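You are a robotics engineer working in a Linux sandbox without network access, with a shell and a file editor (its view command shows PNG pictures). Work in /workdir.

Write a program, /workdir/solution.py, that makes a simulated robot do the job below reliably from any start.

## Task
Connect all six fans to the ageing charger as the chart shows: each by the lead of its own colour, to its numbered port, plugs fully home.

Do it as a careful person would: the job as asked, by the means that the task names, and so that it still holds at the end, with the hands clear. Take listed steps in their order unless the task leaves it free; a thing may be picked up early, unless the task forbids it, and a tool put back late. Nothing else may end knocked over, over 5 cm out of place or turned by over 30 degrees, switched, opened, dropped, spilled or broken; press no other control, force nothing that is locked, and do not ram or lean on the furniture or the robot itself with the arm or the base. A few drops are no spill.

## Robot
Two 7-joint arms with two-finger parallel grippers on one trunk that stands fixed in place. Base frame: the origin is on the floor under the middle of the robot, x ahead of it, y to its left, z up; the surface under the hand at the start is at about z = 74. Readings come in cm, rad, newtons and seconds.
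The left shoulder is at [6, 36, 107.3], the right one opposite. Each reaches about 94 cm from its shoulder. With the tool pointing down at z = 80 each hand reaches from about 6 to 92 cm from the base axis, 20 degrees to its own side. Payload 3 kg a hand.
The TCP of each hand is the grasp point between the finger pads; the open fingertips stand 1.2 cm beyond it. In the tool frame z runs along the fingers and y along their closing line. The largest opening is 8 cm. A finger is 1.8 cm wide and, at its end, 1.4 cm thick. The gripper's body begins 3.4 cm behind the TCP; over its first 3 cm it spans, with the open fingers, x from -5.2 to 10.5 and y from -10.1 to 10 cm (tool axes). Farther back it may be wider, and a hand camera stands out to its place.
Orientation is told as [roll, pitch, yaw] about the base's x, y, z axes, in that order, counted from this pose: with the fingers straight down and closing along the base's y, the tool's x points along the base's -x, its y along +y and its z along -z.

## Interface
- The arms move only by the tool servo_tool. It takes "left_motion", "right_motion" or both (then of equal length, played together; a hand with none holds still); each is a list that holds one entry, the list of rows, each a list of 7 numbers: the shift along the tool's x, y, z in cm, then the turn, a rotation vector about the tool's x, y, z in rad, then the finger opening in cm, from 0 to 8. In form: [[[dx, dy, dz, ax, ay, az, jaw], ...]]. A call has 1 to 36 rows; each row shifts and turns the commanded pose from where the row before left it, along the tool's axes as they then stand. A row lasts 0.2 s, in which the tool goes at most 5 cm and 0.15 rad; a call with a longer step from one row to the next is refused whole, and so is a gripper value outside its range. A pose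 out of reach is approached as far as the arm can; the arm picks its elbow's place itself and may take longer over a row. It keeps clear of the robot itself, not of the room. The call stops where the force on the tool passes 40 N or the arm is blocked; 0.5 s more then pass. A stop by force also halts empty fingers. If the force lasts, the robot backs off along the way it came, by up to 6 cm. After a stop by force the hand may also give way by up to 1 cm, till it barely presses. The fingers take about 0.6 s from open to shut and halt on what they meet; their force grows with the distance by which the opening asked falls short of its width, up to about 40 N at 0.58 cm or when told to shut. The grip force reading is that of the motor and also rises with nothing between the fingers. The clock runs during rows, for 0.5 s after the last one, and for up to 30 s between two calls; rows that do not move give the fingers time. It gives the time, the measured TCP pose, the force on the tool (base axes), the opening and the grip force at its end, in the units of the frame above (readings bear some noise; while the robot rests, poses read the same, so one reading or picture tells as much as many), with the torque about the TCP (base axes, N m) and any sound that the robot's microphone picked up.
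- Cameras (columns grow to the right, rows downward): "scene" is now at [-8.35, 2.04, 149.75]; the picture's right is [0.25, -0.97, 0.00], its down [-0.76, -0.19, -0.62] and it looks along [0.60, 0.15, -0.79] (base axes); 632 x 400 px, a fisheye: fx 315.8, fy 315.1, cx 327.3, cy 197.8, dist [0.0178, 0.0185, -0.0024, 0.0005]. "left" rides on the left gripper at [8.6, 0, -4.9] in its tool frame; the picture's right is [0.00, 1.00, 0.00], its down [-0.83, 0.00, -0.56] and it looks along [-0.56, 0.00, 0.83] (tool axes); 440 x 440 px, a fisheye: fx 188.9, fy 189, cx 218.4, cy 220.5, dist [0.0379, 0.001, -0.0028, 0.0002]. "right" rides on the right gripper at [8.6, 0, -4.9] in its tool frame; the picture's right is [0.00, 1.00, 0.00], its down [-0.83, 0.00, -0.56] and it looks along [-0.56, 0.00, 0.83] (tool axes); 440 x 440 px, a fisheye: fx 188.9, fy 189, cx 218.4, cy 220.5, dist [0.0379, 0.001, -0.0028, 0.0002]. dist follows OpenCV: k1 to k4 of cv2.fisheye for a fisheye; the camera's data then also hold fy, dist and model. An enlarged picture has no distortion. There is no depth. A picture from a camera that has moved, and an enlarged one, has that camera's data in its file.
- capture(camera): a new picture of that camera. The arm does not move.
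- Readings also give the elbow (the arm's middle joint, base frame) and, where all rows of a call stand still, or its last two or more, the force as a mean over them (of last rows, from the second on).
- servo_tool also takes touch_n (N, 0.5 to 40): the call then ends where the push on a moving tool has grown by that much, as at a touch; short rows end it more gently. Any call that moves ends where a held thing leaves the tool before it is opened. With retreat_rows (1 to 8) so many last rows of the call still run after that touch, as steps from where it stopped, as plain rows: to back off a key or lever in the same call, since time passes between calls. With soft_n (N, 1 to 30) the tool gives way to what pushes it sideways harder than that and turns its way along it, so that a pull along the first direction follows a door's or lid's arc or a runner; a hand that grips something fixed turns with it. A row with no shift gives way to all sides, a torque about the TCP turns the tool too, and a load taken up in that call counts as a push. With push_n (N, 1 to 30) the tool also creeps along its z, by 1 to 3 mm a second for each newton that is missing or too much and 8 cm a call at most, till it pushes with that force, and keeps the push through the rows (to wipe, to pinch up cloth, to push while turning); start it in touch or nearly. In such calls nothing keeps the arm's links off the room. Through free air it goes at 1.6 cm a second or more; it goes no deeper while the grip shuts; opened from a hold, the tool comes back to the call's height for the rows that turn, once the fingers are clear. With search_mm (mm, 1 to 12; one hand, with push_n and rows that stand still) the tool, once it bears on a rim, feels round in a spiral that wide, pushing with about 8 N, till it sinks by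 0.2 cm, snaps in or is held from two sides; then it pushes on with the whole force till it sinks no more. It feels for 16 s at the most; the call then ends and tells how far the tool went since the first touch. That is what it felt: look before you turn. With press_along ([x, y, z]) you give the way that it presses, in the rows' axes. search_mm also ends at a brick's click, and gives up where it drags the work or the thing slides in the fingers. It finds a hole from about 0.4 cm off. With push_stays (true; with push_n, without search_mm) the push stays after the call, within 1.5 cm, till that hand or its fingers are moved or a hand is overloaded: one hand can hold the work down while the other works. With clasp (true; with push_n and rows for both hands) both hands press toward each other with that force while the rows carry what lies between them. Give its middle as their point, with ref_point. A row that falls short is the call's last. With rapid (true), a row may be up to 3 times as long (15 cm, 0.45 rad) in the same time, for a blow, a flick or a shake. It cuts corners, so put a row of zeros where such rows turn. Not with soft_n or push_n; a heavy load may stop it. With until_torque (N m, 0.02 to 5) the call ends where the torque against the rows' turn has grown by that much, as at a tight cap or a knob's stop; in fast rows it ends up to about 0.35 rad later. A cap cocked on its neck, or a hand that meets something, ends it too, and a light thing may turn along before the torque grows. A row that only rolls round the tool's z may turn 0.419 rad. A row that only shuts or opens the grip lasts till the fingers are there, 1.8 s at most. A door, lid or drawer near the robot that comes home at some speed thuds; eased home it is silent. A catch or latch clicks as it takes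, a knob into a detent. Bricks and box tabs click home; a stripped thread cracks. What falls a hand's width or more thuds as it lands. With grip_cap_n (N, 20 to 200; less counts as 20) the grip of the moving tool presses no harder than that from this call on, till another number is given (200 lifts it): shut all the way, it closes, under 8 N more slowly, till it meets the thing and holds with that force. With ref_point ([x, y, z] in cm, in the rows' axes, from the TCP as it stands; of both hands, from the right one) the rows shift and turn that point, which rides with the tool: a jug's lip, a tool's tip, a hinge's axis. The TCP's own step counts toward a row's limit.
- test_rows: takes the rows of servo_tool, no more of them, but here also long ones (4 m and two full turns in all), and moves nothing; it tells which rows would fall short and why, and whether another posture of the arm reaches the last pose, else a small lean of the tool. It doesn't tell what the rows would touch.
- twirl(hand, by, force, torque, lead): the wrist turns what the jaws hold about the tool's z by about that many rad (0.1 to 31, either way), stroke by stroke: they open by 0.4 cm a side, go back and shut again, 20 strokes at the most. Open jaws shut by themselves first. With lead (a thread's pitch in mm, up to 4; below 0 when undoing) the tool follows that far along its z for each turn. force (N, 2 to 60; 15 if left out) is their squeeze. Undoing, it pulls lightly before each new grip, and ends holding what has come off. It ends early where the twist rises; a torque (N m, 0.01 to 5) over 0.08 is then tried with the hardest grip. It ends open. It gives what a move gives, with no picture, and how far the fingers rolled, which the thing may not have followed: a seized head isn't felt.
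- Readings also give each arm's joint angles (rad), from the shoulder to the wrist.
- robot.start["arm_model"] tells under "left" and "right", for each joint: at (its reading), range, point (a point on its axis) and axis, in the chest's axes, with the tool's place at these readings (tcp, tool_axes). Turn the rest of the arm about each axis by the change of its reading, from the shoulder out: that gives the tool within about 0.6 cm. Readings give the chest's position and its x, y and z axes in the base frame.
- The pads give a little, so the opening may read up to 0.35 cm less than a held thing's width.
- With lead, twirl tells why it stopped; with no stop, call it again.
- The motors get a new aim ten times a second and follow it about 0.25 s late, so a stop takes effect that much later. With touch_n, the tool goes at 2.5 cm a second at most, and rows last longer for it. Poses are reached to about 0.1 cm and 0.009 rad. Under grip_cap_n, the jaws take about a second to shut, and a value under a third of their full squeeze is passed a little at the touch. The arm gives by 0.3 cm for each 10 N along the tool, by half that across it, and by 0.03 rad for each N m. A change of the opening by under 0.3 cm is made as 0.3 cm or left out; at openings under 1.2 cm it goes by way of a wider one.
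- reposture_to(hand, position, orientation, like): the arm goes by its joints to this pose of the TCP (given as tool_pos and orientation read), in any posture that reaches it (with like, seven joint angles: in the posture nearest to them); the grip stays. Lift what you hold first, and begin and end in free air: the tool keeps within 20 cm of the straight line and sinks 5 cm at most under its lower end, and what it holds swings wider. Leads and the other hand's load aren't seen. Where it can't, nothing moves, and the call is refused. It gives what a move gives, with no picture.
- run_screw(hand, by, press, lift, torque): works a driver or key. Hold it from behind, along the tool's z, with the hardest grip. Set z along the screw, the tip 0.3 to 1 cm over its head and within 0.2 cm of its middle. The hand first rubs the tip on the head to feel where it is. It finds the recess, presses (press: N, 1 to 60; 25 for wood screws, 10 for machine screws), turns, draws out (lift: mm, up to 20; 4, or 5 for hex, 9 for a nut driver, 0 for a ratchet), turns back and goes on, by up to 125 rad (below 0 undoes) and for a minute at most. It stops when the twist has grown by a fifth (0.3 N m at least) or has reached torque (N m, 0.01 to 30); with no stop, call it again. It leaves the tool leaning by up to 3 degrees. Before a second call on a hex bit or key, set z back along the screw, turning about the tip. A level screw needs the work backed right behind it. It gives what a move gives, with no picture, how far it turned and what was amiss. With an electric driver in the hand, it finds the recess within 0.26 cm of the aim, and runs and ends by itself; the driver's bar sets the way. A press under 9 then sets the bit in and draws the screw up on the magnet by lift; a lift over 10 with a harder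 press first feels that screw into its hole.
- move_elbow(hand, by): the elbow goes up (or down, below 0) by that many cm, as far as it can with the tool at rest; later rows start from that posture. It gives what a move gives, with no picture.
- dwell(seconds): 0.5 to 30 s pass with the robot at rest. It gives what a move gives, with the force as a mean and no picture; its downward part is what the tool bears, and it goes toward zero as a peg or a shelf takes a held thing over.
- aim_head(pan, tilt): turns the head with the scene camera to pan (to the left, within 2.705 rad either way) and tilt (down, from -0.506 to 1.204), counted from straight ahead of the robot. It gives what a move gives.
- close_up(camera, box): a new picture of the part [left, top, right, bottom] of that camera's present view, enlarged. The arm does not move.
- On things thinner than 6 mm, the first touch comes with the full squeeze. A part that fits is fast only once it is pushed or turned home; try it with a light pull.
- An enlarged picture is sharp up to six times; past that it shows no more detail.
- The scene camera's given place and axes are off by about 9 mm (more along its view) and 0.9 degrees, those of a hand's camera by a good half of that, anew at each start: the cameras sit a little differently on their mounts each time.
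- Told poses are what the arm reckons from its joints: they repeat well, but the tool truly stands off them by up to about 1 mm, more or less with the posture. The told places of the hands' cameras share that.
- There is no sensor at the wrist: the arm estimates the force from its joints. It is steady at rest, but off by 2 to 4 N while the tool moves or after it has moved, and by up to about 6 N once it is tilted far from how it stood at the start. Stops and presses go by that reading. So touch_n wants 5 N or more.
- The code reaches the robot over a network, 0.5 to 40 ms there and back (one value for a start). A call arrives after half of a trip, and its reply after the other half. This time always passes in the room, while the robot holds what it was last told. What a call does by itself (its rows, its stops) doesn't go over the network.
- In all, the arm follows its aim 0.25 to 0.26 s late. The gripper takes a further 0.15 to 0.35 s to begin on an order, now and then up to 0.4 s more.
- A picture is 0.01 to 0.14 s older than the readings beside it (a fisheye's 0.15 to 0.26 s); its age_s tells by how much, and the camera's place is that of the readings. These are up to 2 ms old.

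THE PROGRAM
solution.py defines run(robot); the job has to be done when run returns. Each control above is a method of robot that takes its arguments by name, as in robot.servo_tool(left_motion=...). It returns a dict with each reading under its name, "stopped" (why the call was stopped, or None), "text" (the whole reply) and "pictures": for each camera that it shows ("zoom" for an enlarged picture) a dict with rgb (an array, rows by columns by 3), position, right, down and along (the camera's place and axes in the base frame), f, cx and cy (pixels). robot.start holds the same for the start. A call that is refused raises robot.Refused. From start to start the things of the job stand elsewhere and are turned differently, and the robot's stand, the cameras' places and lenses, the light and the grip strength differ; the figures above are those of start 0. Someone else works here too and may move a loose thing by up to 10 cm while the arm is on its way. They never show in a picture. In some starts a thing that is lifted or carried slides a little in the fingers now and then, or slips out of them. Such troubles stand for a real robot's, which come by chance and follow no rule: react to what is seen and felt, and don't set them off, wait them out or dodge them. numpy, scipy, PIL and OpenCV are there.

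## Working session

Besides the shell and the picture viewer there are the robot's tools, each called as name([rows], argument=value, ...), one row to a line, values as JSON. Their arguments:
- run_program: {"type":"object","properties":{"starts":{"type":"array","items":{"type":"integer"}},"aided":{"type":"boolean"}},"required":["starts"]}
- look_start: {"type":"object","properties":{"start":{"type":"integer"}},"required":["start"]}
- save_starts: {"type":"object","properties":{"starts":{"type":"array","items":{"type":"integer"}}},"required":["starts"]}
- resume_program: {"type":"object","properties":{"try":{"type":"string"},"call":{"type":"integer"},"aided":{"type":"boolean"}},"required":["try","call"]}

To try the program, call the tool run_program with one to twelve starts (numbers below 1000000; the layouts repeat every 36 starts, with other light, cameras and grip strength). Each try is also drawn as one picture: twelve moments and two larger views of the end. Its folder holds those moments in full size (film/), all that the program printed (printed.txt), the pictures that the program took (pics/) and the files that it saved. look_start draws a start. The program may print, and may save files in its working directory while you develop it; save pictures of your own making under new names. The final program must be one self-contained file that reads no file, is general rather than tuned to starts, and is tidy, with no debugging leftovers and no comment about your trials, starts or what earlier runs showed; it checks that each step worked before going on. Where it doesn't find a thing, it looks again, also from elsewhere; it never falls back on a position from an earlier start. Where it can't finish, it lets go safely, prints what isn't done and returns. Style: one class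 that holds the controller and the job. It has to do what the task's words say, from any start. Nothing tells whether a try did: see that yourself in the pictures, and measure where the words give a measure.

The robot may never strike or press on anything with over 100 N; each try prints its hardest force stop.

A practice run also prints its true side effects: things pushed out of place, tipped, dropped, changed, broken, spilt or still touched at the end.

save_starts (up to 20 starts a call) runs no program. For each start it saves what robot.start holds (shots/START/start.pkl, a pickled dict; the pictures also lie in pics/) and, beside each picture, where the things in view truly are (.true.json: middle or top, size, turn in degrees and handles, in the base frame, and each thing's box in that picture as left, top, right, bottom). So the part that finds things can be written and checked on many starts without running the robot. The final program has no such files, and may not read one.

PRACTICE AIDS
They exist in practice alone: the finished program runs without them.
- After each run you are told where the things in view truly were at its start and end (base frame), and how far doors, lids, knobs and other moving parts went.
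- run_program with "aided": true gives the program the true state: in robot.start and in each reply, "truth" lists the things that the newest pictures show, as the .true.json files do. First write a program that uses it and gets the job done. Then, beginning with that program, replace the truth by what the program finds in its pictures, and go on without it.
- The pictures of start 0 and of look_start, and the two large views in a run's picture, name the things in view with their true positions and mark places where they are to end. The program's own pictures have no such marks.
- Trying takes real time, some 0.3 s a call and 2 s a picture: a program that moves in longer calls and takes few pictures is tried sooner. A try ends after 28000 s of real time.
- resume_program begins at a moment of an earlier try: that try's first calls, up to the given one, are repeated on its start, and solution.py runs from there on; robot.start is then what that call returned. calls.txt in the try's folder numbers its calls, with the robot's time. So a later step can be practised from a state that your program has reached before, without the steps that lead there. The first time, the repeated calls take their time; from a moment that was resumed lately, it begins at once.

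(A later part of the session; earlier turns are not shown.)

```bash
cd /workdir; sed -n 520,1020p solution.py
```

```text
        rgb = cv2.GaussianBlur(view["rgb"].astype(np.float32), (0, 0), 0.7) * self.balance[view["camera"]]
        bright = rgb.mean(2)
        return bright, (rgb - bright[..., None]) / (bright[..., None] + 6)

    @staticmethod
    def hue_match(tint, lit, colour):
        way = np.array(LEAD_COLOURS[colour]) / np.mean(LEAD_COLOURS[colour]) - 1
        along = tint @ way / np.linalg.norm(way)
        across = np.sqrt(np.maximum((tint ** 2).sum(-1) - along ** 2, 0))
        share = along * lit / np.linalg.norm(way) / np.mean(LEAD_COLOURS[colour])
        match = np.clip((along - 1.5 * across - 0.06) / 0.1, 0, 1) * np.clip((share - 0.2) / 0.4, 0, 1)
        return match.astype(np.float32)

    def read_table(self, view):
        """Adds to a view of the table the masks of each lead's colour and of all that is not bare table."""
        rows, columns = view["rgb"].shape[:2]
        pixels = grid(np.arange(4, rows, 8), np.arange(4, columns, 8))[..., ::-1]
        ahead = self.on_bench(self.on_plane(view, pixels, self.bench[:3, 3], self.bench[:3, 2]))[..., 0]
        bare = (ahead > -33) & (ahead < -0.5)
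        coarse = cv2.blur(view["rgb"].astype(np.float32), (4, 4))[4::8, 4::8]
        grey = np.median(coarse[bare] if bare.any() else coarse.reshape(-1, 3), 0) + 1
        self.balance[view["camera"]] = grey.mean() / grey
        bright, tint = self.tints(view)
        table = ndimage.percentile_filter(np.where(bare, coarse.mean(2), grey.mean()), 40, size=25)
        lit = bright / (cv2.resize(table, (columns, rows)) + 1)
        strength = np.linalg.norm(tint, axis=2)
        view["masks"] = {colour: self.hue_match(tint, lit, colour) for colour in COLOURS if colour != "white"}
        view["masks"]["white"] = np.clip((lit - 1.25) / 0.35, 0, 1) * np.clip((0.24 - strength) / 0.08, 0, 1)
        view["clutter"] = np.maximum(np.clip((lit - 1.25) / 0.35, 0, 1), np.clip((strength - 0.12) / 0.1, 0, 1))
        return view

    def cover(self, view, plug, kind, margin, metal=False):
        """The pixels that a plug's body, or its metal, takes up."""
        length, width, height = np.array(PLUG_SIZE[kind]) / 2 + margin
        span = [length - 2 * margin, length + METAL[kind]] if metal else [-length, length]
        corners = self.project(view, self.box(plug, span, [-width, width], [-height, height]))
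        hull = cv2.convexHull(np.clip(corners, -3000, 3000).round().astype(np.int32))
        return cv2.fillConvexPoly(np.zeros(view["rgb"].shape[:2], np.uint8), hull, 1) > 0

    def labels(self, view, plug, key):
        """What each pixel shows: a lead (by its colour's index), the bare table, or the plug at that pose itself."""
        masks = np.array([view["masks"][colour] for colour in COLOURS])
        label = np.where(masks.max(0) > 0.5, masks.argmax(0), BARE)
        label[self.cover(view, plug, key[1], 0.1) & np.isin(label, [BARE, COLOURS.index(key[0])])] = ITSELF
        label[self.cover(view, plug, key[1], 0.1, metal=True) & (label == COLOURS.index("white"))] = ITSELF
        return label

    def loose_mask(self, view, colour):
        """The mask of a lead without its seated plugs; undecided where another lead may hide it."""
        mask = np.maximum(view["masks"][colour], 0.45 * np.max([view["masks"][other] for other in COLOURS], 0))
        for kind in ENDS:
            if (colour, kind) in self.seated:
                mask[self.cover(view, self.home((colour, kind)), kind, 0.4)] = 0
        return mask

    def top_view(self, views, layer, frame, xs, ys):
        """The mean of a mask of several views, laid out on a plane; below zero where none sees it."""
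        points = placed(frame, grid(xs, ys, [0.0])[:, :, 0])
        layers = np.array([self.seen_at(view, points, layer(view), np.nan) for view in views])
        count = np.isfinite(layers).sum(0)
        return np.where(count > 0, np.nansum(layers, 0) / np.maximum(count, 1), -1).astype(np.float32)

    @staticmethod
    def stencil(kind, yaw, cell):
        length, width, _ = PLUG_SIZE[kind]
        span = np.arange(-int(3.2 / cell), int(3.2 / cell) + 1) * cell
        x, y, _ = np.moveaxis(placed(pose(yaw=-yaw), grid(span, span, [0.0])[:, :, 0]), -1, 0)
        beyond = np.maximum(np.abs(x) - length / 2, np.abs(y) - width / 2)
        body = np.clip(0.5 - beyond / cell, 0, 1)
        tail = (x < -length / 2) & (x > -length / 2 - 1.6) & (np.abs(y) < 0.25)
        nose = (x > length / 2 + METAL[kind] + 0.2) & (x < 3.1) & (np.abs(y) < 0.3)
        margin = (1 - body) * (beyond < 0.45) * (np.abs(y) > np.where(x < 0, 0.4, width / 2))
        parts = (0.8, body), (0.2, tail), (-0.8, margin), (-0.2, nose)
        return sum(weight * part / part.sum() for weight, part in parts).astype(np.float32)

    def spot_plugs(self, views, colour, kinds, xs, ys, height=0.5):
        """The likeliest poses of these ends of a lead, within a patch of the bench's table."""
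        cell, frame = xs[1] - xs[0], self.bench @ pose(z=height)
        mask = np.maximum(self.top_view(views, lambda view: self.loose_mask(view, colour), frame, xs, ys), 0)
        mask[xs > -0.4] = 0
        yaws = np.radians(np.arange(-180, 180, 8))
        scores = np.array([[cv2.filter2D(mask, -1, self.stencil(kind, yaw, cell), borderType=cv2.BORDER_CONSTANT)
                            for yaw in yaws] for kind in kinds])
        spots = placed(frame, grid(xs, ys, [0.0])[:, :, 0])

        def near(point, radius):
            return np.linalg.norm((spots - point)[..., :2], axis=2) < radius

        best, blobs = scores.max(1) - 0.5, []
        for point in itertools.chain(*(self.missed[colour, kind] for kind in kinds)):
            best[:, near(point, 3.5)] *= 0.3
        while len(blobs) < len(kinds) and best.max() > 0:
            middle = spots[np.unravel_index(best.max(0).argmax(), mask.shape)]
            peaks = [np.unravel_index(np.where(near(middle, 0.6), layer, -2).argmax(), mask.shape) for layer in best]
            blobs.append([(best[index, i, j], frame @ pose(xs[i], ys[j], yaw=yaws[scores[index, :, i, j].argmax()]))
                          for index, (i, j) in enumerate(peaks)])
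            _, plug = max(blobs[-1], key=lambda blob: blob[0])
            best[:, near(middle, 1.8) | near(placed(plug, [-2.4, 0, 0]), 1.1)] = -1
        if not blobs:
            return {}
        pairs = zip(*linear_sum_assignment([[-score for score, _ in blob] for blob in blobs]))
        return {(colour, kinds[index]): blobs[blob][index][1] for blob, index in pairs}

    @staticmethod
    def other_end(key):
        return key[0], ENDS[key[1] == "wide"]

    def loose_ends(self, colour):
        return [kind for kind in ENDS if (colour, kind) not in self.seated]

    def hover(self, hand, point):
        """Brings the hand's camera over a point, with the fingers well above the bench."""
        eye = self.on_bench(point)
        target = self.bench @ pose(min(eye[0], -5), *eye[1:], pitch=-0.1) @ pose(*-self.mount[hand][:3, 3])
        self.travel(hand, self.within_reach(hand, target), SAFE_HEIGHT)

    def look_over(self, hand):
        """Views of the table on the hand's side, from high up."""
        self.use(hand)
        self.hover(hand, placed(self.bench, [-17, 17 * SIDE[hand], 30]))
        patches = [self.box(self.bench, [-31, -15, 0], np.add(y, [-15, 0, 15]) * SIDE[hand], [0]) for y in (3, 30)]
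        return [self.read_table(self.close_up(hand, patch)) for patch in patches]

    def map_leads(self, views):
        xs, ys = np.arange(-32, 0, 0.15), np.arange(-48, 48, 0.15)
        for colour in filter(self.loose_ends, COLOURS):
            self.plugs.update(self.spot_plugs(views, colour, self.loose_ends(colour), xs, ys))

    def look_at(self, hand, plug, offset, half, scale=1.0):
        """A close view of the table round a plug, from an offset along and across it."""
        spot = pose(*plug[:2, 3], TABLE_Z, yaw=np.clip(angles(plug)[2], -0.6, 0.6))
        self.hover(hand, placed(spot, np.multiply([*offset, 15], scale)))
        middle, span = pose(*placed(levelled(plug, 0.5), [-1.5, 0, 0])), [-half * scale, half * scale]
        return self.read_table(self.close_up(hand, self.box(middle, span, span, [0])))

    def look_round(self, hand, plug, scale=1.0):
        offsets = (-2, 0), (-8, 7.5), (-8, -7.5)
        return [self.look_at(hand, plug, offset, 5.3 * scale ** 0.5, scale) for offset in offsets]

    def spot_near(self, view, key, half):
        middle = self.on_bench(self.plugs[key][:3, 3])
        span = np.arange(-half, half, 0.1 if half < 8 else 0.15)
        found = self.spot_plugs([view], key[0], self.loose_ends(key[0]), middle[0] + span, middle[1] + span)
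        self.plugs.update(found)
        return key in found

    def home_in(self, key, scale):
        """Follows a plug with the camera, from the side where it is hidden; returns whether it is where expected."""
        for aside in (4, -4, 0):
            hand, expected = self.choose_hand(key), self.plugs[key]
            self.use(hand)
            seen = (self.spot_near(self.look_at(hand, expected, (-2, 0), 7, scale), key, 7.5)
                    or self.spot_near(self.look_at(hand, expected, (-3.5, aside), 12, 1.3), key, 16))
            if seen and np.linalg.norm((self.plugs[key] - expected)[:2, 3]) < 2.5:
                return True
        return False

    def inspect(self, key):
        """Looks at a plug from three places, from farther off if it was missed or could not be taken before.

        After several misses a half-hidden plug will do. Returns which end of its lead it proves to be, and the views
        (None if it isn't there).
        """
        misses = self.attempts[key] if self.unable.get(key) else len(self.missed[key])
        scale = (1.0, 1.45, 1.2, 1.7)[misses % 4]
        if self.home_in(key, scale):
            rough, twin = self.plugs[key], self.other_end(key)
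            views = self.look_round(self.active, rough, scale)
            self.plugs[key], share = self.fit_lying(views, rough, key)
            if share < 0.75 and twin not in self.seated and (fit := self.fit_lying(views, rough, twin))[1] > 0.88:
                del self.plugs[key]
                key, (self.plugs[twin], share) = twin, fit
            if share > np.interp(len(self.missed[key]), [1, 4], [0.45, 0.3]):
                self.missed[key].clear()
                return key, views
        self.missed[key].append(self.plugs.pop(key)[:3, 3])
        return key, None

    # ---------------------------------------------------------------- a plug's exact pose

    @staticmethod
    def shells(kind):
        """Points on the plug's rounded body, on its sleeve, and round the cable that leaves it."""
        half = np.array(PLUG_SIZE[kind]) / 2
        ways = grid(*[np.linspace(0, 1, 4)] * 3).reshape(-1, 3)
        ways = ways[ways.max(1) == 1]
        corner = half - ROUNDING + ROUNDING * ways / np.linalg.norm(ways, axis=1, keepdims=True)
        body = np.concatenate([corner * signs for signs in itertools.product((1, -1), repeat=3)])
        ring = np.array([[0, np.cos(turn), np.sin(turn)] for turn in np.linspace(0, 2 * np.pi, 24, endpoint=False)])
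        sleeve, cable = (np.concatenate([ring * radius - [half[0] + back, 0, 0] for back, radius in ends])
                         for ends in (((0, 0.3), (0.8, 0.24)), ((0.75, 0.27), (3, 0.7))))
        return body, sleeve, cable

    def outline(self, view, plug, kind):
        """Points of the plug, in its own axes, that lie on its outline in a view, and the outline's normals."""
        shells = self.shells(kind)
        pixels = [self.project(view, placed(plug, shell)).astype(np.float32) for shell in shells]
        hulls = [cv2.convexHull(spots, returnPoints=False)[:, 0] for spots in pixels]
        points, normals = [], []
        for part, count in ((0, 80), (1, 24)):
            ring = np.append(hulls[part], hulls[part][0])
            others = [pixels[other][hulls[other]] for other in range(len(shells)) if other != part]
            edges = np.diff(pixels[part][ring], axis=0)
            run = np.append(0, np.cumsum(np.linalg.norm(edges, axis=1)))
            for at in np.linspace(0, run[-1], count, endpoint=False):
                point = [np.interp(at, run, axis) for axis in shells[part][ring].T]
                spot = tuple(float(np.interp(at, run, axis)) for axis in pixels[part][ring].T)
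                if all(cv2.pointPolygonTest(other, spot, True) < -3 for other in others):
                    edge = edges[np.searchsorted(run, at, "right") - 1]
                    points.append(point)
                    normals.append(np.array([edge[1], -edge[0]]) / np.linalg.norm(edge))
        return np.array(points), np.array(normals)

    def likeness(self, view, plug, key):
        """How much each pixel looks like the plug that is near this pose; None if nothing there has its colour."""
        colour, kind = key
        bright, tint = self.tints(view)
        core = self.box(plug, *(np.linspace(-0.45, 0.45, 7) * size for size in PLUG_SIZE[kind]))
        pixels = self.project(view, core)[None]
        brights, tints = self.sample(bright, pixels)[0], self.sample(tint, pixels)[0]
        if colour == "white":
            own = (np.linalg.norm(tints, axis=1) < 0.22) & (brights > 0.75 * np.percentile(brights, 85))
        else:
            own = self.hue_match(tints, 3.0, colour) > 0.5
        if own.mean() < 0.15:
            return None
        level, usual = np.median(brights[own]), np.median(tints[own], 0)
        if colour == "white":
            return np.exp(-((tint - usual) ** 2).sum(2) / 0.2 ** 2) * np.clip((bright / level - 0.42) / 0.45, 0, 1)
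        strength = np.linalg.norm(usual)
        along = tint @ usual / strength
        across = np.maximum((tint ** 2).sum(2) - along ** 2, 0)
        return (np.exp(-across / (0.1 + 0.08 * strength) ** 2) * np.clip((along / strength - 0.3) / 0.5, 0, 1)
                * np.clip(bright / level / 0.3, 0, 1)).astype(np.float32)

    def edges(self, view, like, plug, kind, reach, hidden):
        """Pairs points of the plug's outline with the edges that the view shows within reach of them."""
        points, normals = self.outline(view, plug, kind)
        shown = ~hidden(placed(plug, points)) if hidden else np.ones(len(points), bool)
        points, normals = points[shown], normals[shown]
        pixels = self.project(view, placed(plug, points))
        scale = view["f"] / placed(inverse(view["pose"]), plug[:3, 3])[2]
        steps = np.arange(-reach * scale - 3, reach * scale + 3, 0.25)
        lines = pixels[:, None] + normals[:, None] * steps[:, None]
        colours = self.sample(view["rgb"].astype(np.float32), lines)
        slope = np.linalg.norm(ndimage.gaussian_filter1d(colours, 4, axis=1, order=1), axis=2)
        inside = self.sample(like, lines)
        fall = np.nan_to_num(np.clip(inside[:, :-24] - inside[:, 24:], 0, 1))
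        score = slope[:, 12:-12] * np.minimum(fall, 0.5) * np.exp(-(steps[12:-12] / scale / reach) ** 2)
        rows, best = np.arange(len(points)), score.argmax(1)
< truncated lines 251-264 >
...s) / (reach / 4)
            return np.append(np.sign(scaled) * np.sqrt(np.log1p(scaled ** 2)), values / trust)

        values = np.zeros(6)
        for reach in (0.4, 0.3, 0.2, 0.12, 0.08):
            found = [self.edges(view, like, moved(values), kind, reach, hidden) for view, like in zip(views, likes)]
            values = least_squares(misses, values, x_scale="jac", ftol=1e-4).x
        return moved(values), (np.abs(gaps(values)) < 0.04).sum() / max(1, sum(count for *_, count in found))

    def rough_fit(self, views, guess, key):
        """Shifts a plug's pose, along the first view's ray and sideways, to where all views show its colour."""
        core = grid(*(np.linspace(-0.45, 0.45, 5) * size for size in PLUG_SIZE[key[1]])).reshape(-1, 3)
        masks = [np.interp(self.loose_mask(view, key[0]), [0, 0.4, 1], [-1.5, 0.8, 1]).astype(np.float32)
                 for view in views]

        def likeliest(guesses):
            points = np.array([placed(guess, core) for guess in guesses])
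            score = sum(self.seen_at(view, points, mask).mean(1) for view, mask in zip(views, masks))
            return guesses[(score - 0.4 * np.abs(np.array(guesses)[:, 2, 0])).argmax()]

        for rises in (np.arange(-0.15, 9, 0.25), np.arange(-0.45, 0.46, 0.15)):
            ray = views[0]["pose"][:3, 3] - guess[:3, 3]
            guess = likeliest([pose(*ray / ray[2] * rise + guess[:3, 3], *angles(guess) + [0, pitch, 0])
                               for rise in rises for pitch in (0, 0.25, -0.25, 0.5, -0.5)])
            level = levelled(guess, guess[2, 3] - TABLE_Z)
            guess = likeliest([pose(*placed(level, [x, y, 0]), *angles(guess) + [0, 0, yaw])
                               for x in (0, 0.25, -0.25, 0.5, -0.5, 1, -1) for y in (0, 0.2, -0.2, 0.4, -0.4)
                               for yaw in (0, 0.15, -0.15, 0.3, -0.3)])
        return guess

    def fit_lying(self, views, rough, key):
        """The pose of a loose plug from several views, and the share of its outline that they bear out."""
        best = rough, 0.0
        for roll, yaw in ((0, 0), (0, np.pi), (0.8, 0), (-0.8, 0), (1.5, 0), (1.5, np.pi)):
            guess = self.rough_fit(views, rough @ pose(roll=roll, yaw=yaw), key)
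            likes = [self.likeness(view, guess, key) for view in views]
            if any(like is None for like in likes):
                continue
            for view, like in zip(views, likes):
                like[~np.isin(self.labels(view, guess, key), [BARE, ITSELF, COLOURS.index(key[0])])] = np.nan
            plug, share = self.fit_plug(views, likes, guess, key[1], [1, 1, 1, 0.3, 0.3, 0.3])
            if share > best[1] + 0.03:
                best = plug @ pose(roll=np.pi * (plug[2, 2] < 0)), share
            if best[1] > (0.9 if best[0][2, 3] < TABLE_Z + PLUG_SIZE[key[1]][2] / 2 + 0.12 else 0.98):
                break
        return best

    # ---------------------------------------------------------------- what lies round a plug

    def strands(self, views, plug, key):
        """For each colour, the points round a plug at which the views agree on a cable or another plug."""
        heights = np.arange(-1.5, 6, 0.16)
        points = placed(levelled(plug, 0), grid(np.arange(-8.5, 5, CELL), np.arange(-6, 6, CELL), heights))
        labels = []
        for view in views:
            label = np.pad(self.labels(view, plug, key), 1, constant_values=UNSEEN)
            pixels = np.clip(self.project(view, points).round() + 1, 0, np.array(label.shape[::-1]) - 1).astype(int)
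            labels.append(label[pixels[..., 1], pixels[..., 0]])
        labels = np.array(labels)
        excused = ((labels == UNSEEN) & (heights < 4)) | ((labels != BARE) & (heights < plug[2, 3] - TABLE_Z + 0.2))
        before_face = self.on_bench(points)[..., 0] < -0.5
        found = {}
        for index, colour in enumerate(COLOURS):
            votes = labels == index
            agreed = (votes | excused | ((labels == ITSELF) & (colour == key[0]))).all(0)
            taken = before_face & (votes.sum(0) > 1) & agreed
            runs = ndimage.label(taken, np.pad(np.ones((1, 1, 3)), ((1, 1), (1, 1), (0, 0))))[0][taken] - 1
            middles = np.array([np.bincount(runs, axis) / np.bincount(runs) for axis in points[taken].T]).T
            found[colour] = middles[(np.bincount(runs) > 1) & (middles[:, 2] > TABLE_Z - 0.3)]
        return found

    @staticmethod
    def follow_cable(points, plug, kind):
        """Poses along the cable that leaves a plug, across short hidden stretches, and which points lie on it."""
        course, unseen = [plug @ pose(x=-PLUG_SIZE[kind][0] / 2 - back) for back in (0.1, 0.7)], 0
        while len(course) < 12 and unseen < 5:
            place = course[-1] @ pose(x=-0.7)
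            near = points[np.linalg.norm((points - place[:3, 3]) * [1, 1, 0.6], axis=1) < 0.5 + 0.08 * unseen]
            unseen = unseen + 1 if len(near) < 3 else 0
            if not unseen:
                x, y, z = course[-2][:3, 3] - near.mean(0)
                place = pose(*near.mean(0), pitch=-np.arctan2(z, np.hypot(x, y)), yaw=np.arctan2(y, x))
            course.append(place)
        del course[len(course) - unseen:]
        gaps = np.linalg.norm((points[:, None] - np.array(course)[:, :3, 3]) * [1, 1, 0.6], axis=2)
        return course[3::2], gaps.min(1) < 0.65

    def other_plugs(self, view, place, key):
        """Points on the other loose plugs round a place, with their metal, which looks much like the table."""
        middle, span, points = self.on_bench(place[:3, 3]), np.arange(-7, 7, 0.15), []
        for colour in filter(self.loose_ends, COLOURS):
            found = self.spot_plugs([view], colour, self.loose_ends(colour), middle[0] + span, middle[1] + span)
            for (_, kind), plug in found.items():
                length, width, height = np.array(PLUG_SIZE[kind]) / 2
                if colour != key[0] or np.linalg.norm((plug - self.plugs[key])[:2, 3]) > 1.1:
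                    xs, ys = np.arange(-length, length + METAL[kind], CELL), np.arange(-width, width, CELL)
                    points.append(self.box(plug, xs, ys, [height - 0.3]))
        return points

    def surroundings(self, views, plug, key):
        """Places to hold the cable by behind a plug at this pose, and the points of all else that is round it."""
        strands = self.strands(views, plug, key)
        course, own = self.follow_cable(strands[key[0]], plug, key[1])
        strands[key[0]] = strands[key[0]][~own]
        return course, np.concatenate([*strands.values(), *self.other_plugs(views[0], plug, key)])

    # ---------------------------------------------------------------- picking up and laying down

    def neighbours(self, key):
        """The plugs whose ports are so near that they leave no room for a finger."""
        return {other for other, port in self.ports.items() if 0 < abs(self.ports[key][1, 3] - port[1, 3]) < 4}

    def has_neighbour(self, key):
        return bool(self.neighbours(key) & self.seated)

    def holds_for(self, key):
        """Where along the plug the fingers may stand while it goes in, the best place first."""
        if key[1] == "narrow":
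            return -0.8, -0.4, -1.2, -0.1, -1.55
        return (REAR_HOLD,) if self.has_neighbour(key) else (-1.1, -0.7, -1.4, -0.3, REAR_HOLD)

    def home(self, key):
        """The pose of a plug that is fully in its port."""
        return self.bench @ self.ports[key] @ pose(x=RECESS[key[1]] - PLUG_SIZE[key[1]][0] / 2)

    def reaches_port(self, hand, key):
        return self.overreach(hand, self.home(key) @ pose(self.holds_for(key)[0] + 0.5, 0, 1)) < 1

    def body_clears(self, target):
        """Whether the gripper's hub, rail and camera keep off the table, the charger, the fans and the seated plugs."""
        solids = [self.box(self.bench, [0, 1.5], np.arange(-31, 31.1, 0.5), [7.3])]
        for key in self.seated:
            length, width, height = np.array(PLUG_SIZE[key[1]]) / 2
            solids.append(self.box(self.home(key), [-length, 0], [-width, width], [height]))
            solids.append(self.box(self.home(key), [-length - 0.8], [0], [0.25]))
        x, y, z = placed(inverse(target), np.concatenate(solids)).T
        hub, rail = (np.hypot(x, y) < 5.6) & (z > 4.05), (np.abs(x) < 2) & (np.abs(y) < 10.4) & (z > 3)
        camera = (x < 0) & (x > -11) & (np.abs(y) < 3.5) & (z > 3)
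        lowest = self.box(target, [-10.5, 2], [-10, 10], [3.2])[:, 2].min()
        return not (hub | rail | camera).any() and lowest > TABLE_Z + 1.2

    def can_stand(self, hand, target):
        return self.overreach(hand, target) < 1 and self.wrist_turns(hand, target) and self.body_clears(target)

    def finger_pose(self, place, height, tip, skew, lean, on_cable):
        """The hand's pose round a place on a plug or its cable, with the fingertips that far over its underside."""
        _, pitch, yaw = angles(place)
        depth, least = (0.6, 0.05) if on_cable else (height / 2 - tip, tip)
        target = pose(*place[:3, 3], pitch=pitch * lean, yaw=yaw + skew) @ pose(z=FINGER_TIP - depth)
        lowest = self.box(target, [-FINGER_WIDTH / 2, FINGER_WIDTH / 2], [0], [-FINGER_TIP])[:, 2].min() - TABLE_Z
        return pose(z=least - lowest) @ target if place[2, 3] < TABLE_Z + 0.5 or lowest < least else target

    def grips(self, hand, key, course):
        """All ways to take a plug: (place along it, cost, hand's pose, width to hold, whether it can go in so)."""
        plug = self.plugs[key]
        holds = self.holds_for(key) if self.reaches_port(hand, key) and abs(angles(plug)[0]) < ON_EDGE else ()
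        size = np.abs(plug[2, [[2, 1], [1, 2]]]) @ PLUG_SIZE[key[1]][1:] / np.hypot(*plug[2, 1:3])
        places = {along: (plug @ pose(x=along), *size) for along in holds + (-0.5, 0.2, -1.2, 0.9, REAR_HOLD)}
        places.update({CABLE_HOLD - index: (place, 0.6, 0.5) for index, place in enumerate(course)})
        for along, tip, skew, lean in itertools.product(places, (LOW_TIP, HIGH_TIP), SKEWS, (1, 0.6, 0)):
            place, width, height = places[along]
            on_cable, by_rear = along < REAR_HOLD, along < -1.5
            too_skew = abs(skew) > 0.7 and abs(along) > 0.6 and not on_cable
            if too_skew or (by_rear and tip == HIGH_TIP) or (on_cable and lean):
                continue
            target = self.finger_pose(place, height, tip, skew, lean, on_cable)
            if not self.can_stand(hand, target):
                continue
            slant = abs(angles(place)[1]) * (1 - lean)
            direct = along in holds and abs(skew) < (0.2 if along == REAR_HOLD else 0.4) and slant < 0.16
            if direct:
                cost = 0.1 * holds.index(along) + (6 if by_rear else 2) * abs(skew) + slant
            else:
                cost = 2 + 0.1 * abs(along + 0.5) + on_cable * -along / 3 + 1.4 * abs(skew)
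            cost += 0.8 * (tip == HIGH_TIP) + 0.01 * (1 - lean)
            yield along, cost, target, width / np.cos(skew) + FINGER_WIDTH * abs(np.tan(skew)), direct

    def weigh_grips(self, hand, key, course, others):
        """The ways to take a plug, best first: (cost, place along it, hand's pose, opening, direct, what is round)."""
        low = others[:, 2] < self.plugs[key][2, 3] + PLUG_SIZE[key[1]][2] / 2 + 0.25
        thickness, choices = FINGER_THICKNESS + 0.15 * len(self.barred[key]), []
        for along, cost, target, across, direct in self.grips(hand, key, course):
            cost += sum(np.interp(abs(along - failed), [0.3, 1.2], [3, 0]) for failed in self.barred[key])
            x, y, z = placed(inverse(target), others).T
            level = (low if along >= REAR_HOLD else z < -0.3) & (z > -FINGER_TIP - 0.08)
            gaps = np.abs(y[level & (np.abs(x) < FINGER_WIDTH / 2 + 0.05)]) - across / 2
            for play in (0.4, 0.22):
                pinched, hit = ((gaps < reach).sum() * CELL ** 2 for reach in (play, play + thickness))
                crowding = min(6 * hit, 3 + hit) + 4 * pinched + 0.2 * (play < 0.3)
                choices.append((cost + crowding, along, target, across + 2 * play, direct, others))
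        return sorted(choices, key=lambda choice: choice[0])

    def grips_farther(self, hand, key, course):
        """Follows the cable of a plug that is hard to get at, till there are ways to take it."""
        choices, more = [], course
        while more and not choices and len(course) < 20:
            stand_in, foremost = course[-1] @ pose(x=PLUG_SIZE[key[1]][0] / 2), CABLE_HOLD - len(course)
            more, others = self.surroundings(self.look_round(hand, stand_in), stand_in, key)
            course = course + more
            choices = [choice for choice in self.weigh_grips(hand, key, course, others) if choice[1] <= foremost]
        return choices

    def choose_grip(self, hand, key, course, others):
        """The best way to take a plug, or None; it looks farther on if that is poor, or if neither hand has one."""
        choices = self.weigh_grips(hand, key, course, others)
        if choices[0][0] > POOR_GRIP if choices else self.unable.get(key):
            choices += self.grips_farther(hand, key, course)
        self.unable[key] = None if choices else hand
        best = min(choices, key=lambda choice: choice[0], default=None)
        return best and best[1:]

    def way_in(self, over, opening, others):
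        """Where the shut fingers can come down to push aside the cables that hang over a plug; None if none does."""
        x, y, z = placed(inverse(over), others).T
        x, y = x[z > -FINGER_TIP - 0.1], y[z > -FINGER_TIP - 0.1]

        def crowding(ahead, aside, gap):
            beside = np.abs(x - ahead) < FINGER_WIDTH / 2 + 0.4
            return (beside & (np.abs(y - aside) < gap / 2 + FINGER_THICKNESS + 0.25)).sum()

        if crowding(0, 0, opening) < 4:
            return None
        shifts = sorted(grid(np.arange(-4, 3.1, 0.5), np.arange(-4, 4.1, 0.5)).reshape(-1, 2),
                        key=lambda shift: np.linalg.norm(shift) + 0.5 * crowding(*shift, 0))
        return next(filter(self.body_clears, (over @ pose(*shift) for shift in shifts)), over)

    def top(self, key):
        """The height of a loose plug's upper edge over the table."""
        return self.plugs[key][2, 3] - TABLE_Z + np.abs(self.plugs[key][2, 1:3]) @ PLUG_SIZE[key[1]][1:] / 2

    def sides_to_fall(self, key, course):
        """The sides not yet tried to which a plug on edge may be rolled: as it leans, else first as its cable bends."""
        roll, level = angles(self.plugs[key])[0], levelled(self.plugs[key], 0)
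        bend = np.copysign(1, sum(placed(inverse(level), place[:3, 3])[1] for place in course[:4]))
        sides = [np.sign(roll)] if abs(roll) < 1.2 else [bend, -bend]
        return [side for side in sides if abs(roll) > ON_EDGE and side not in self.toppled[key]]

    def topple(self, hand, key, side, others):
```

```bash
cd /workdir; sed -n 1020,1270p solution.py
```

```text
    def topple(self, hand, key, side, others):
        """Rolls a plug that stands on edge flat under one fingertip; returns whether there was room for that."""
        plug, (_, width, height) = self.plugs[key], PLUG_SIZE[key[1]]
        level, opening = levelled(plug @ pose(x=-0.2), 0), width + 0.8
        spans = [(ROUNDING - size / 2, size / 2 - ROUNDING) for size in (width, height)]
        edge = max(self.box(inverse(level) @ plug, [-0.2], *spans), key=lambda point: point[2] - 0.5 * side * point[1])
        fingertip = pose(0, -side * (0.4 + opening / 2), FINGER_TIP)
        over = level @ pose(0, edge[1], edge[2] + ROUNDING + 0.4, roll=-side * 0.12) @ fingertip
        end = level @ pose(0, side * 2.5, 0.5, roll=-side * 0.12) @ fingertip
        if not all(self.can_stand(hand, at) and self.way_in(at, opening, others) is None for at in (over, end)):
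            return False
        self.set_jaw(hand, 3.5)
        way = lifted(over, SAFE_HEIGHT), pose(z=3) @ over, pose(z=1) @ over, over
        if not self.move(hand, *way, jaw=opening, settle=3):
            lag = pose(*(over - self.hand_pose(hand))[:3, 3])
            self.move(hand, pose(z=-1.2) @ lag @ over, step=0.2, touch_n=6, settle=1, pressing=True)
            for _ in range(8):
                self.aim[hand] = self.hand_pose(hand)
                onward = pose(*level[:3, 1] * 0.45 * side) @ self.aim[hand]
                stopped = self.move(hand, onward, step=0.1, push_n=8, settle=1, pressing=True)
                if stopped or placed(self.hand_pose(hand), [0, side * opening / 2, -FINGER_TIP])[2] < TABLE_Z + 0.45:
                    break
        self.aim[hand] = self.hand_pose(hand)
        self.rise(hand)
        return True

    def take(self, hand, key, along, target, opening, others):
        """Comes down round a plug and shuts the fingers on it; returns whether they hold something."""
        over = lifted(pose(z=1.1 if along < REAR_HOLD else 0.5) @ target, self.top(key) + FINGER_TIP + 0.2)
        entry = self.way_in(over, opening, others)
        first, jaw = (over, opening) if entry is None else (entry, 0)
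        if self.move(hand, lifted(first, SAFE_HEIGHT), first @ pose(z=5.5), jaw=jaw, settle=1):
            return False
        if self.move(hand, first @ pose(z=1.5), first @ pose(z=0.5), first, step=2, settle=1 + (entry is None)):
            return False
        if entry is not None and (self.move(hand, over, step=0.8, settle=1) or self.ease_open(hand, opening)):
            return False
        lag = pose(*(over - self.hand_pose(hand))[:3, 3])
        self.move(hand, lag @ target, step=0.2, touch_n=7, settle=1, pressing=True)
        short = (inverse(target) @ self.hand_pose(hand))[2, 3]
        return short < 0.45 and self.set_jaw(hand, 0) > 0.12

    def lift_out(self, hand, key, others):
        """Lifts a plug, drawing it back first from under any cable; returns why it was stopped, or None."""
        tip = placed(inverse(self.aim[hand]) @ self.plugs[key], [PLUG_SIZE[key[1]][0] / 2 + METAL[key[1]], 0, 0])
        x, y, z = placed(inverse(self.aim[hand]), others).T
        over = x[(x > -0.5) & (x < tip[0] + 0.3) & (np.abs(y - tip[1]) < 0.8) & (z > tip[2] + 0.25)]
        start = pose(z=0.7) @ self.aim[hand]
        back = start @ pose(x=-min(tip[0] + 0.6 - over.min(), 4.5)) if len(over) > 3 else start
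        back = back if self.can_stand(hand, back) else start
        return self.move(hand, start, back, lifted(back, CARRY_HEIGHT), step=1.5, pressing=True)

    def hooked_side(self, hand):
        """The side of the finger that has a cable lying across its pad or its link, or zero."""
        sides, half = (1, -1), self.state[hand + "_grip_width"] / 2
        along, out = grid(np.arange(-0.6, 0.55, 0.1), np.arange(0.15, 2.7, 0.05)).reshape(-1, 2).T
        bands = [np.stack([along, side * (half + out), np.interp(out, [1.2, 2.7], [PAD_TOP, 2])], 1) for side in sides]
        view = self.close_up(hand, placed(self.hand_pose(hand), bands))
        bright, tint = (self.seen_at(view, placed(view["hand"], bands), layer) for layer in self.tints(view))
        hues = [self.hue_match(tint, 3.0, colour) for colour in COLOURS if colour != "white"]
        coloured = (np.max(hues, 0) > 0.5) & (bright > 25)
        white = bright > np.median(bright[:, out > 1.3], 1).max() * np.where(out < 0.68, 0.85, 1.6)
        covered = (coloured | white).mean(1)
        return sides[covered.argmax()] if covered.max() > 0.02 else 0

    def rise(self, hand):
        """Lifts the empty hand, and tips off any cable that has caught on a finger."""
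        self.move(hand, pose(z=1.5) @ self.aim[hand], self.raised(hand, SAFE_HEIGHT), step=2.5)
        back = np.clip(self.on_bench(self.aim[hand][:3, 3])[0] + 16, 0, 8)
        unturn = pose(yaw=-np.clip(angles(self.aim[hand])[2], -0.6, 0.6))
        start = self.drawn_back(self.aim[hand], back) @ unturn
        for roll, height in TIPS:
            side = self.hooked_side(hand)
            if not side:
                break
            upright = levelled(start, height) @ pose(y=side * 3)
            self.move(hand, self.raised(hand, height), upright @ pose(roll=side * roll), jaw=8, step=1.5, settle=STILL)
            self.move(hand, upright, settle=2)
            self.in_doubt = True

    def let_go(self, hand):
        self.ease_open(hand, self.state[hand + "_grip_width"] + 0.92)
        self.rise(hand)

    def anchor(self, view, key, xs, ys):
        """Follows a loose plug's cable over the table; returns the point that it gets to and the length up to there."""
        frame, cell, spots = self.bench @ pose(z=0.5), xs[1] - xs[0], grid(xs, ys)
        mask = self.top_view([view], lambda view: view["masks"][key[0]], frame, xs, ys)
        lead = ndimage.binary_dilation(mask > 0.15, iterations=2)
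        plug = self.on_plane(view, self.project(view, self.plugs[key][:3, 3]), frame[:3, 3], frame[:3, 2])
        away = np.linalg.norm(spots - placed(inverse(frame), plug)[:2], axis=2)
        front = reached = away <= away.min() + 1
        length = 1.0
        for step in range(int(17 / cell)):
            stride = ndimage.generate_binary_structure(2, 1 + step % 2)
            grown = ndimage.binary_dilation(reached, stride) & lead & ~reached
            if grown.any():
                front, reached, length = grown, reached | grown, length + cell
        return spots[front][away[front].argmax()], length

    def trail(self, key, target):
        """How far ahead of the fingers a plug lies once they have shut at this pose."""
        x, y, _ = placed(inverse(target), self.plugs[key][:3, 3])
        return np.copysign(np.hypot(x, y), x)

    def free_spot(self, hand, key, target):
        """Where the hand can lay a plug taken at this pose.

        The spot is clear of other leads, draws the plug's cable rather than pushes it, and leaves a connected lead
        slack if that should be dragged along.
        """
        if abs(self.trail(key, target)) > LONG_TRAIL:
            room = self.on_bench(target[:3, 3])[0] + 28
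            return levelled(self.drawn_back(target, np.clip(room, 0, LONG_TRAIL + 2)), LAY_HEIGHT)
        plug, cell = self.plugs[key], 0.25
        here = self.on_bench(plug[:3, 3])
        self.hover(hand, placed(self.bench, [min(here[0] - 10, -20), here[1], 26]))
        view = self.read_table(self.close_up(hand, self.box(self.bench, [-28, -2], here[1] + np.array([-17, 17]), [0])))
        xs, ys = np.arange(-36, -0.5, cell), np.arange(-46, 46, cell)
        anchor, length = self.anchor(view, key, xs, ys)
        tangled = abs(angles(plug)[0]) > 0.4 or here[2] > 2
        others = view["clutter"] * (1 - 0.8 * cv2.dilate(view["masks"][key[0]], np.ones((5, 5))))
        layers = [self.top_view([view], lambda _: others, self.bench @ pose(z=z), xs, ys) for z in (0.3, 0.8, 2.2)]
        clutter = np.abs(layers).mean(0)
        spots = grid(xs + 1, ys)
        x, y = np.moveaxis(spots, -1, 0)

        def distance(point):
            return np.linalg.norm(spots - point[:2], axis=2)

        near, far = (ndimage.uniform_filter(clutter, size, mode="constant", cval=1) for size in ((16, 24), (24, 32)))
        cost = np.interp(x, [-12, -7], [1, 0.5]) * (50 * near + 12 * far)
        cost += sum(4 * np.exp(-(distance(self.on_bench(self.plugs[other][:3, 3])) / 4) ** 2)
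                    for other in self.plugs if other != key)
        cost += sum(4 * np.exp(-(distance(point) / 5) ** 2) for point in self.awkward[key])
        self.awkward[key].append(here)
        cost += 0.22 * distance(here) + 0.03 * np.abs(y - self.ports[key][1, 3])
        cost += 0.6 * np.maximum(length + 7 * tangled - distance(anchor), 0) + 0.3 * np.maximum(-22 - x, 0)
        for colour in itertools.filterfalse(self.loose_ends, COLOURS):
            lead = self.top_view([view], lambda _: view["masks"][colour], self.bench @ pose(z=0.5), xs, ys) > 0.5
            if lead[distance(here) < 3].any():
                cost += np.maximum(sum(distance(self.ports[colour, kind][:, 3]) for kind in ENDS) - SLACK_LENGTH, 0)
        cost[(x > -7) | (distance(self.ports[self.other_end(key)][:, 3]) > 38)] = np.inf
        leeway = np.interp(x, [-18, -12, -7], [np.pi if abs(angles(plug)[0]) > ON_EDGE else 1.2, 1.2, 0.5])
        yaws = np.clip(np.arctan2(y - anchor[1], x - anchor[0]), -leeway, leeway)
        pitch = np.clip(angles(plug)[1], 0, 0.4)
        takers = [taker for taker in HANDS if self.reaches_port(taker, key)] or HANDS
        for index in np.argsort(cost, axis=None)[:6000]:
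            spot = self.bench @ pose(x.flat[index], y.flat[index], LAY_HEIGHT, yaw=yaws.flat[index])
            next_grips = [pose(x=0.8) @ pose(*spot[:3, 3], pitch=pitch, yaw=yaw) @ pose(x=-0.8)
                          for yaw in (angles(spot)[2], np.clip(angles(plug)[2], -1.3, 1.3))]
            rest = spot @ pose(x=-self.trail(key, target))
            can_take = (all(self.can_stand(taker, grip) for grip in next_grips) for taker in takers)
            if self.can_stand(hand, rest) and any(can_take):
                return rest
        return levelled(target, LAY_HEIGHT)

    def lay_down(self, hand, target):
        """Carries what the hand holds over the hanging cables to a pose on the table, and leaves it there."""
        while not self.body_clears(target):
            target = self.drawn_back(target, 0.5)
        way = self.raised(hand, CARRY_HEIGHT), lifted(target, CARRY_HEIGHT), lifted(target, LAY_HEIGHT + 2.5)
        if not self.move(hand, *way, step=1.5, turn=0.1):
            self.move(hand, pose(z=0.4) @ target, step=0.3, touch_n=7, settle=1, pressing=True)
        if self.state[hand + "_grip_width"] < 0.6:
            self.set_jaw(hand, 4.5)
        self.let_go(hand)

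    # ---------------------------------------------------------------- plugging in

    def holding(self, hand, kind):
        return -0.36 < self.state[hand + "_grip_width"] - PLUG_SIZE[kind][1] < 0.08

    @staticmethod
    def overlap(kind, held):
        """The length of a plug, from its rear, that the fingers reach along."""
        return FINGER_WIDTH / 2 + PLUG_SIZE[kind][0] / 2 - held[0, 3]

    def measure_held(self, hand, key, held, port):
        """Looks at the held plug and its port; returns its pose in the hand (None if it isn't there) and the view."""
        kind = key[1]
        corners = self.box(self.hand_pose(hand) @ held, [-2.8, 2.2], [-1.6, 1.6], [-0.8, 0.8])
        view = self.close_up(hand, np.concatenate([corners, self.box(port, [0], [-1.2, 1.2], [-0.8, 0.8])]))
        fingers, gap = view["hand"], self.state[hand + "_grip_width"]

        def hidden(points):
            rays = view["pose"][:3, 3] + (points - view["pose"][:3, 3]) * np.linspace(0.6, 1, 60)[:, None, None]
            x, y, z = np.moveaxis(placed(inverse(fingers), rays), -1, 0)
            return ((np.abs(x) < 1.0) & (z > -1.3) & (np.abs(y) - gap / 2 > np.where(z < PAD_TOP, -0.1, 0.7))).any(0)

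        best = None, 0.25
        for slide in (0, -0.5, -1, 0.4):
            guess, overlap = fingers @ held @ pose(x=slide), self.overlap(kind, held) - slide
            like = self.likeness(view, guess, key)
            if like is not None and best[1] < 0.85:
                roll = 0.01 if gap < PLUG_SIZE[kind][1] - 0.05 else 0.1
                trust = [0.15, 0.05, 0.04, roll, 0.025, np.interp(overlap, [0.5, 1], [0.06, 0.005])]
                pivot = (overlap - PLUG_SIZE[kind][0]) / 2
                plug, share = self.fit_plug([view], [like], guess, kind, trust, hidden, pivot)
                if share > best[1] + 0.15:
                    best = inverse(fingers) @ plug, share
                elif best[0] is None:
                    best = held, best[1]
        return best[0], view

    def push_on(self, hand, goal, first, limit, rim=-np.inf):
        """Pushes toward a pose in short steps, steering against the arm's give, till a plug snaps in or meets the rim.

        Returns the depth that it reached before the push grew hard enough to slide a plug in the fingers, and the
        hardest push.
        """
        ahead, trim, hardest, gently = self.bench[:3, 0], np.zeros(3), 0, first
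        self.snapped = False
        for depth in np.arange(first, 1.9, 0.25):
            force = self.force(hand)
            miss = (goal - self.hand_pose(hand))[:3, 3] + 0.02 * (force - np.clip(force, -3, 3))
            trim += 0.75 * (miss - ahead * (miss @ ahead))
            stopped = self.move(hand, pose(*ahead * depth + trim) @ goal, step=0.13, settle=1, pressing=True)
            reached, hardest = (self.hand_pose(hand) - goal)[:3, 3] @ ahead, max(hardest, -self.force(hand) @ ahead)
            if hardest < HARD_PUSH:
                gently = reached
            too_hard = hardest > (11.5 if reached < rim else limit)
            if stopped or too_hard or reached > 0.45 or (self.snapped and depth > 0.5):
                break
        self.move(hand, pose(*ahead * (reached + 0.15)) @ goal, step=0.5, settle=1, pressing=True)
        return gently, hardest

    def push_in(self, hand, key, held, port):
        """Pushes the held plug into the port from just before it; returns whether it could be left there."""
        metal = METAL[key[1]]
        goal = port @ pose(x=-PLUG_SIZE[key[1]][0] / 2) @ inverse(held)

        def at(depth):
            return pose(*port[:3, 0] * depth) @ goal

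        self.move(hand, at(-metal - 0.5), step=0.8, settle=2)
        depth, hardest = self.push_on(hand, goal, -metal, 25, 0.18 - metal)
        if self.snapped or (key[1] == "wide" and depth > -0.5):
            self.withdraw(hand, key, self.snapped and hardest < HARD_PUSH)
            return True
        self.move(hand, at(-metal - 1.5), step=0.5, settle=1, pressing=True)
        return False

    def withdraw(self, hand, key, eased_in):
        """Slides the fingers off the plug in its port, presses it home unless it snapped in with ease, and rises."""
        opening = PLUG_SIZE[key[1]][1] + (0.2 if self.has_neighbour(key) else 0.6)
        self.set_jaw(hand, max(self.state[hand + "_grip_width"] + 0.33, opening))
        if self.has_neighbour(key) or not eased_in:
            back = placed(inverse(self.behind(key, 0.9)), self.aim[hand][:3, 3])[0]
            self.move(hand, self.drawn_back(self.aim[hand], back), step=0.4, settle=1, pressing=True)
            if not eased_in:
```

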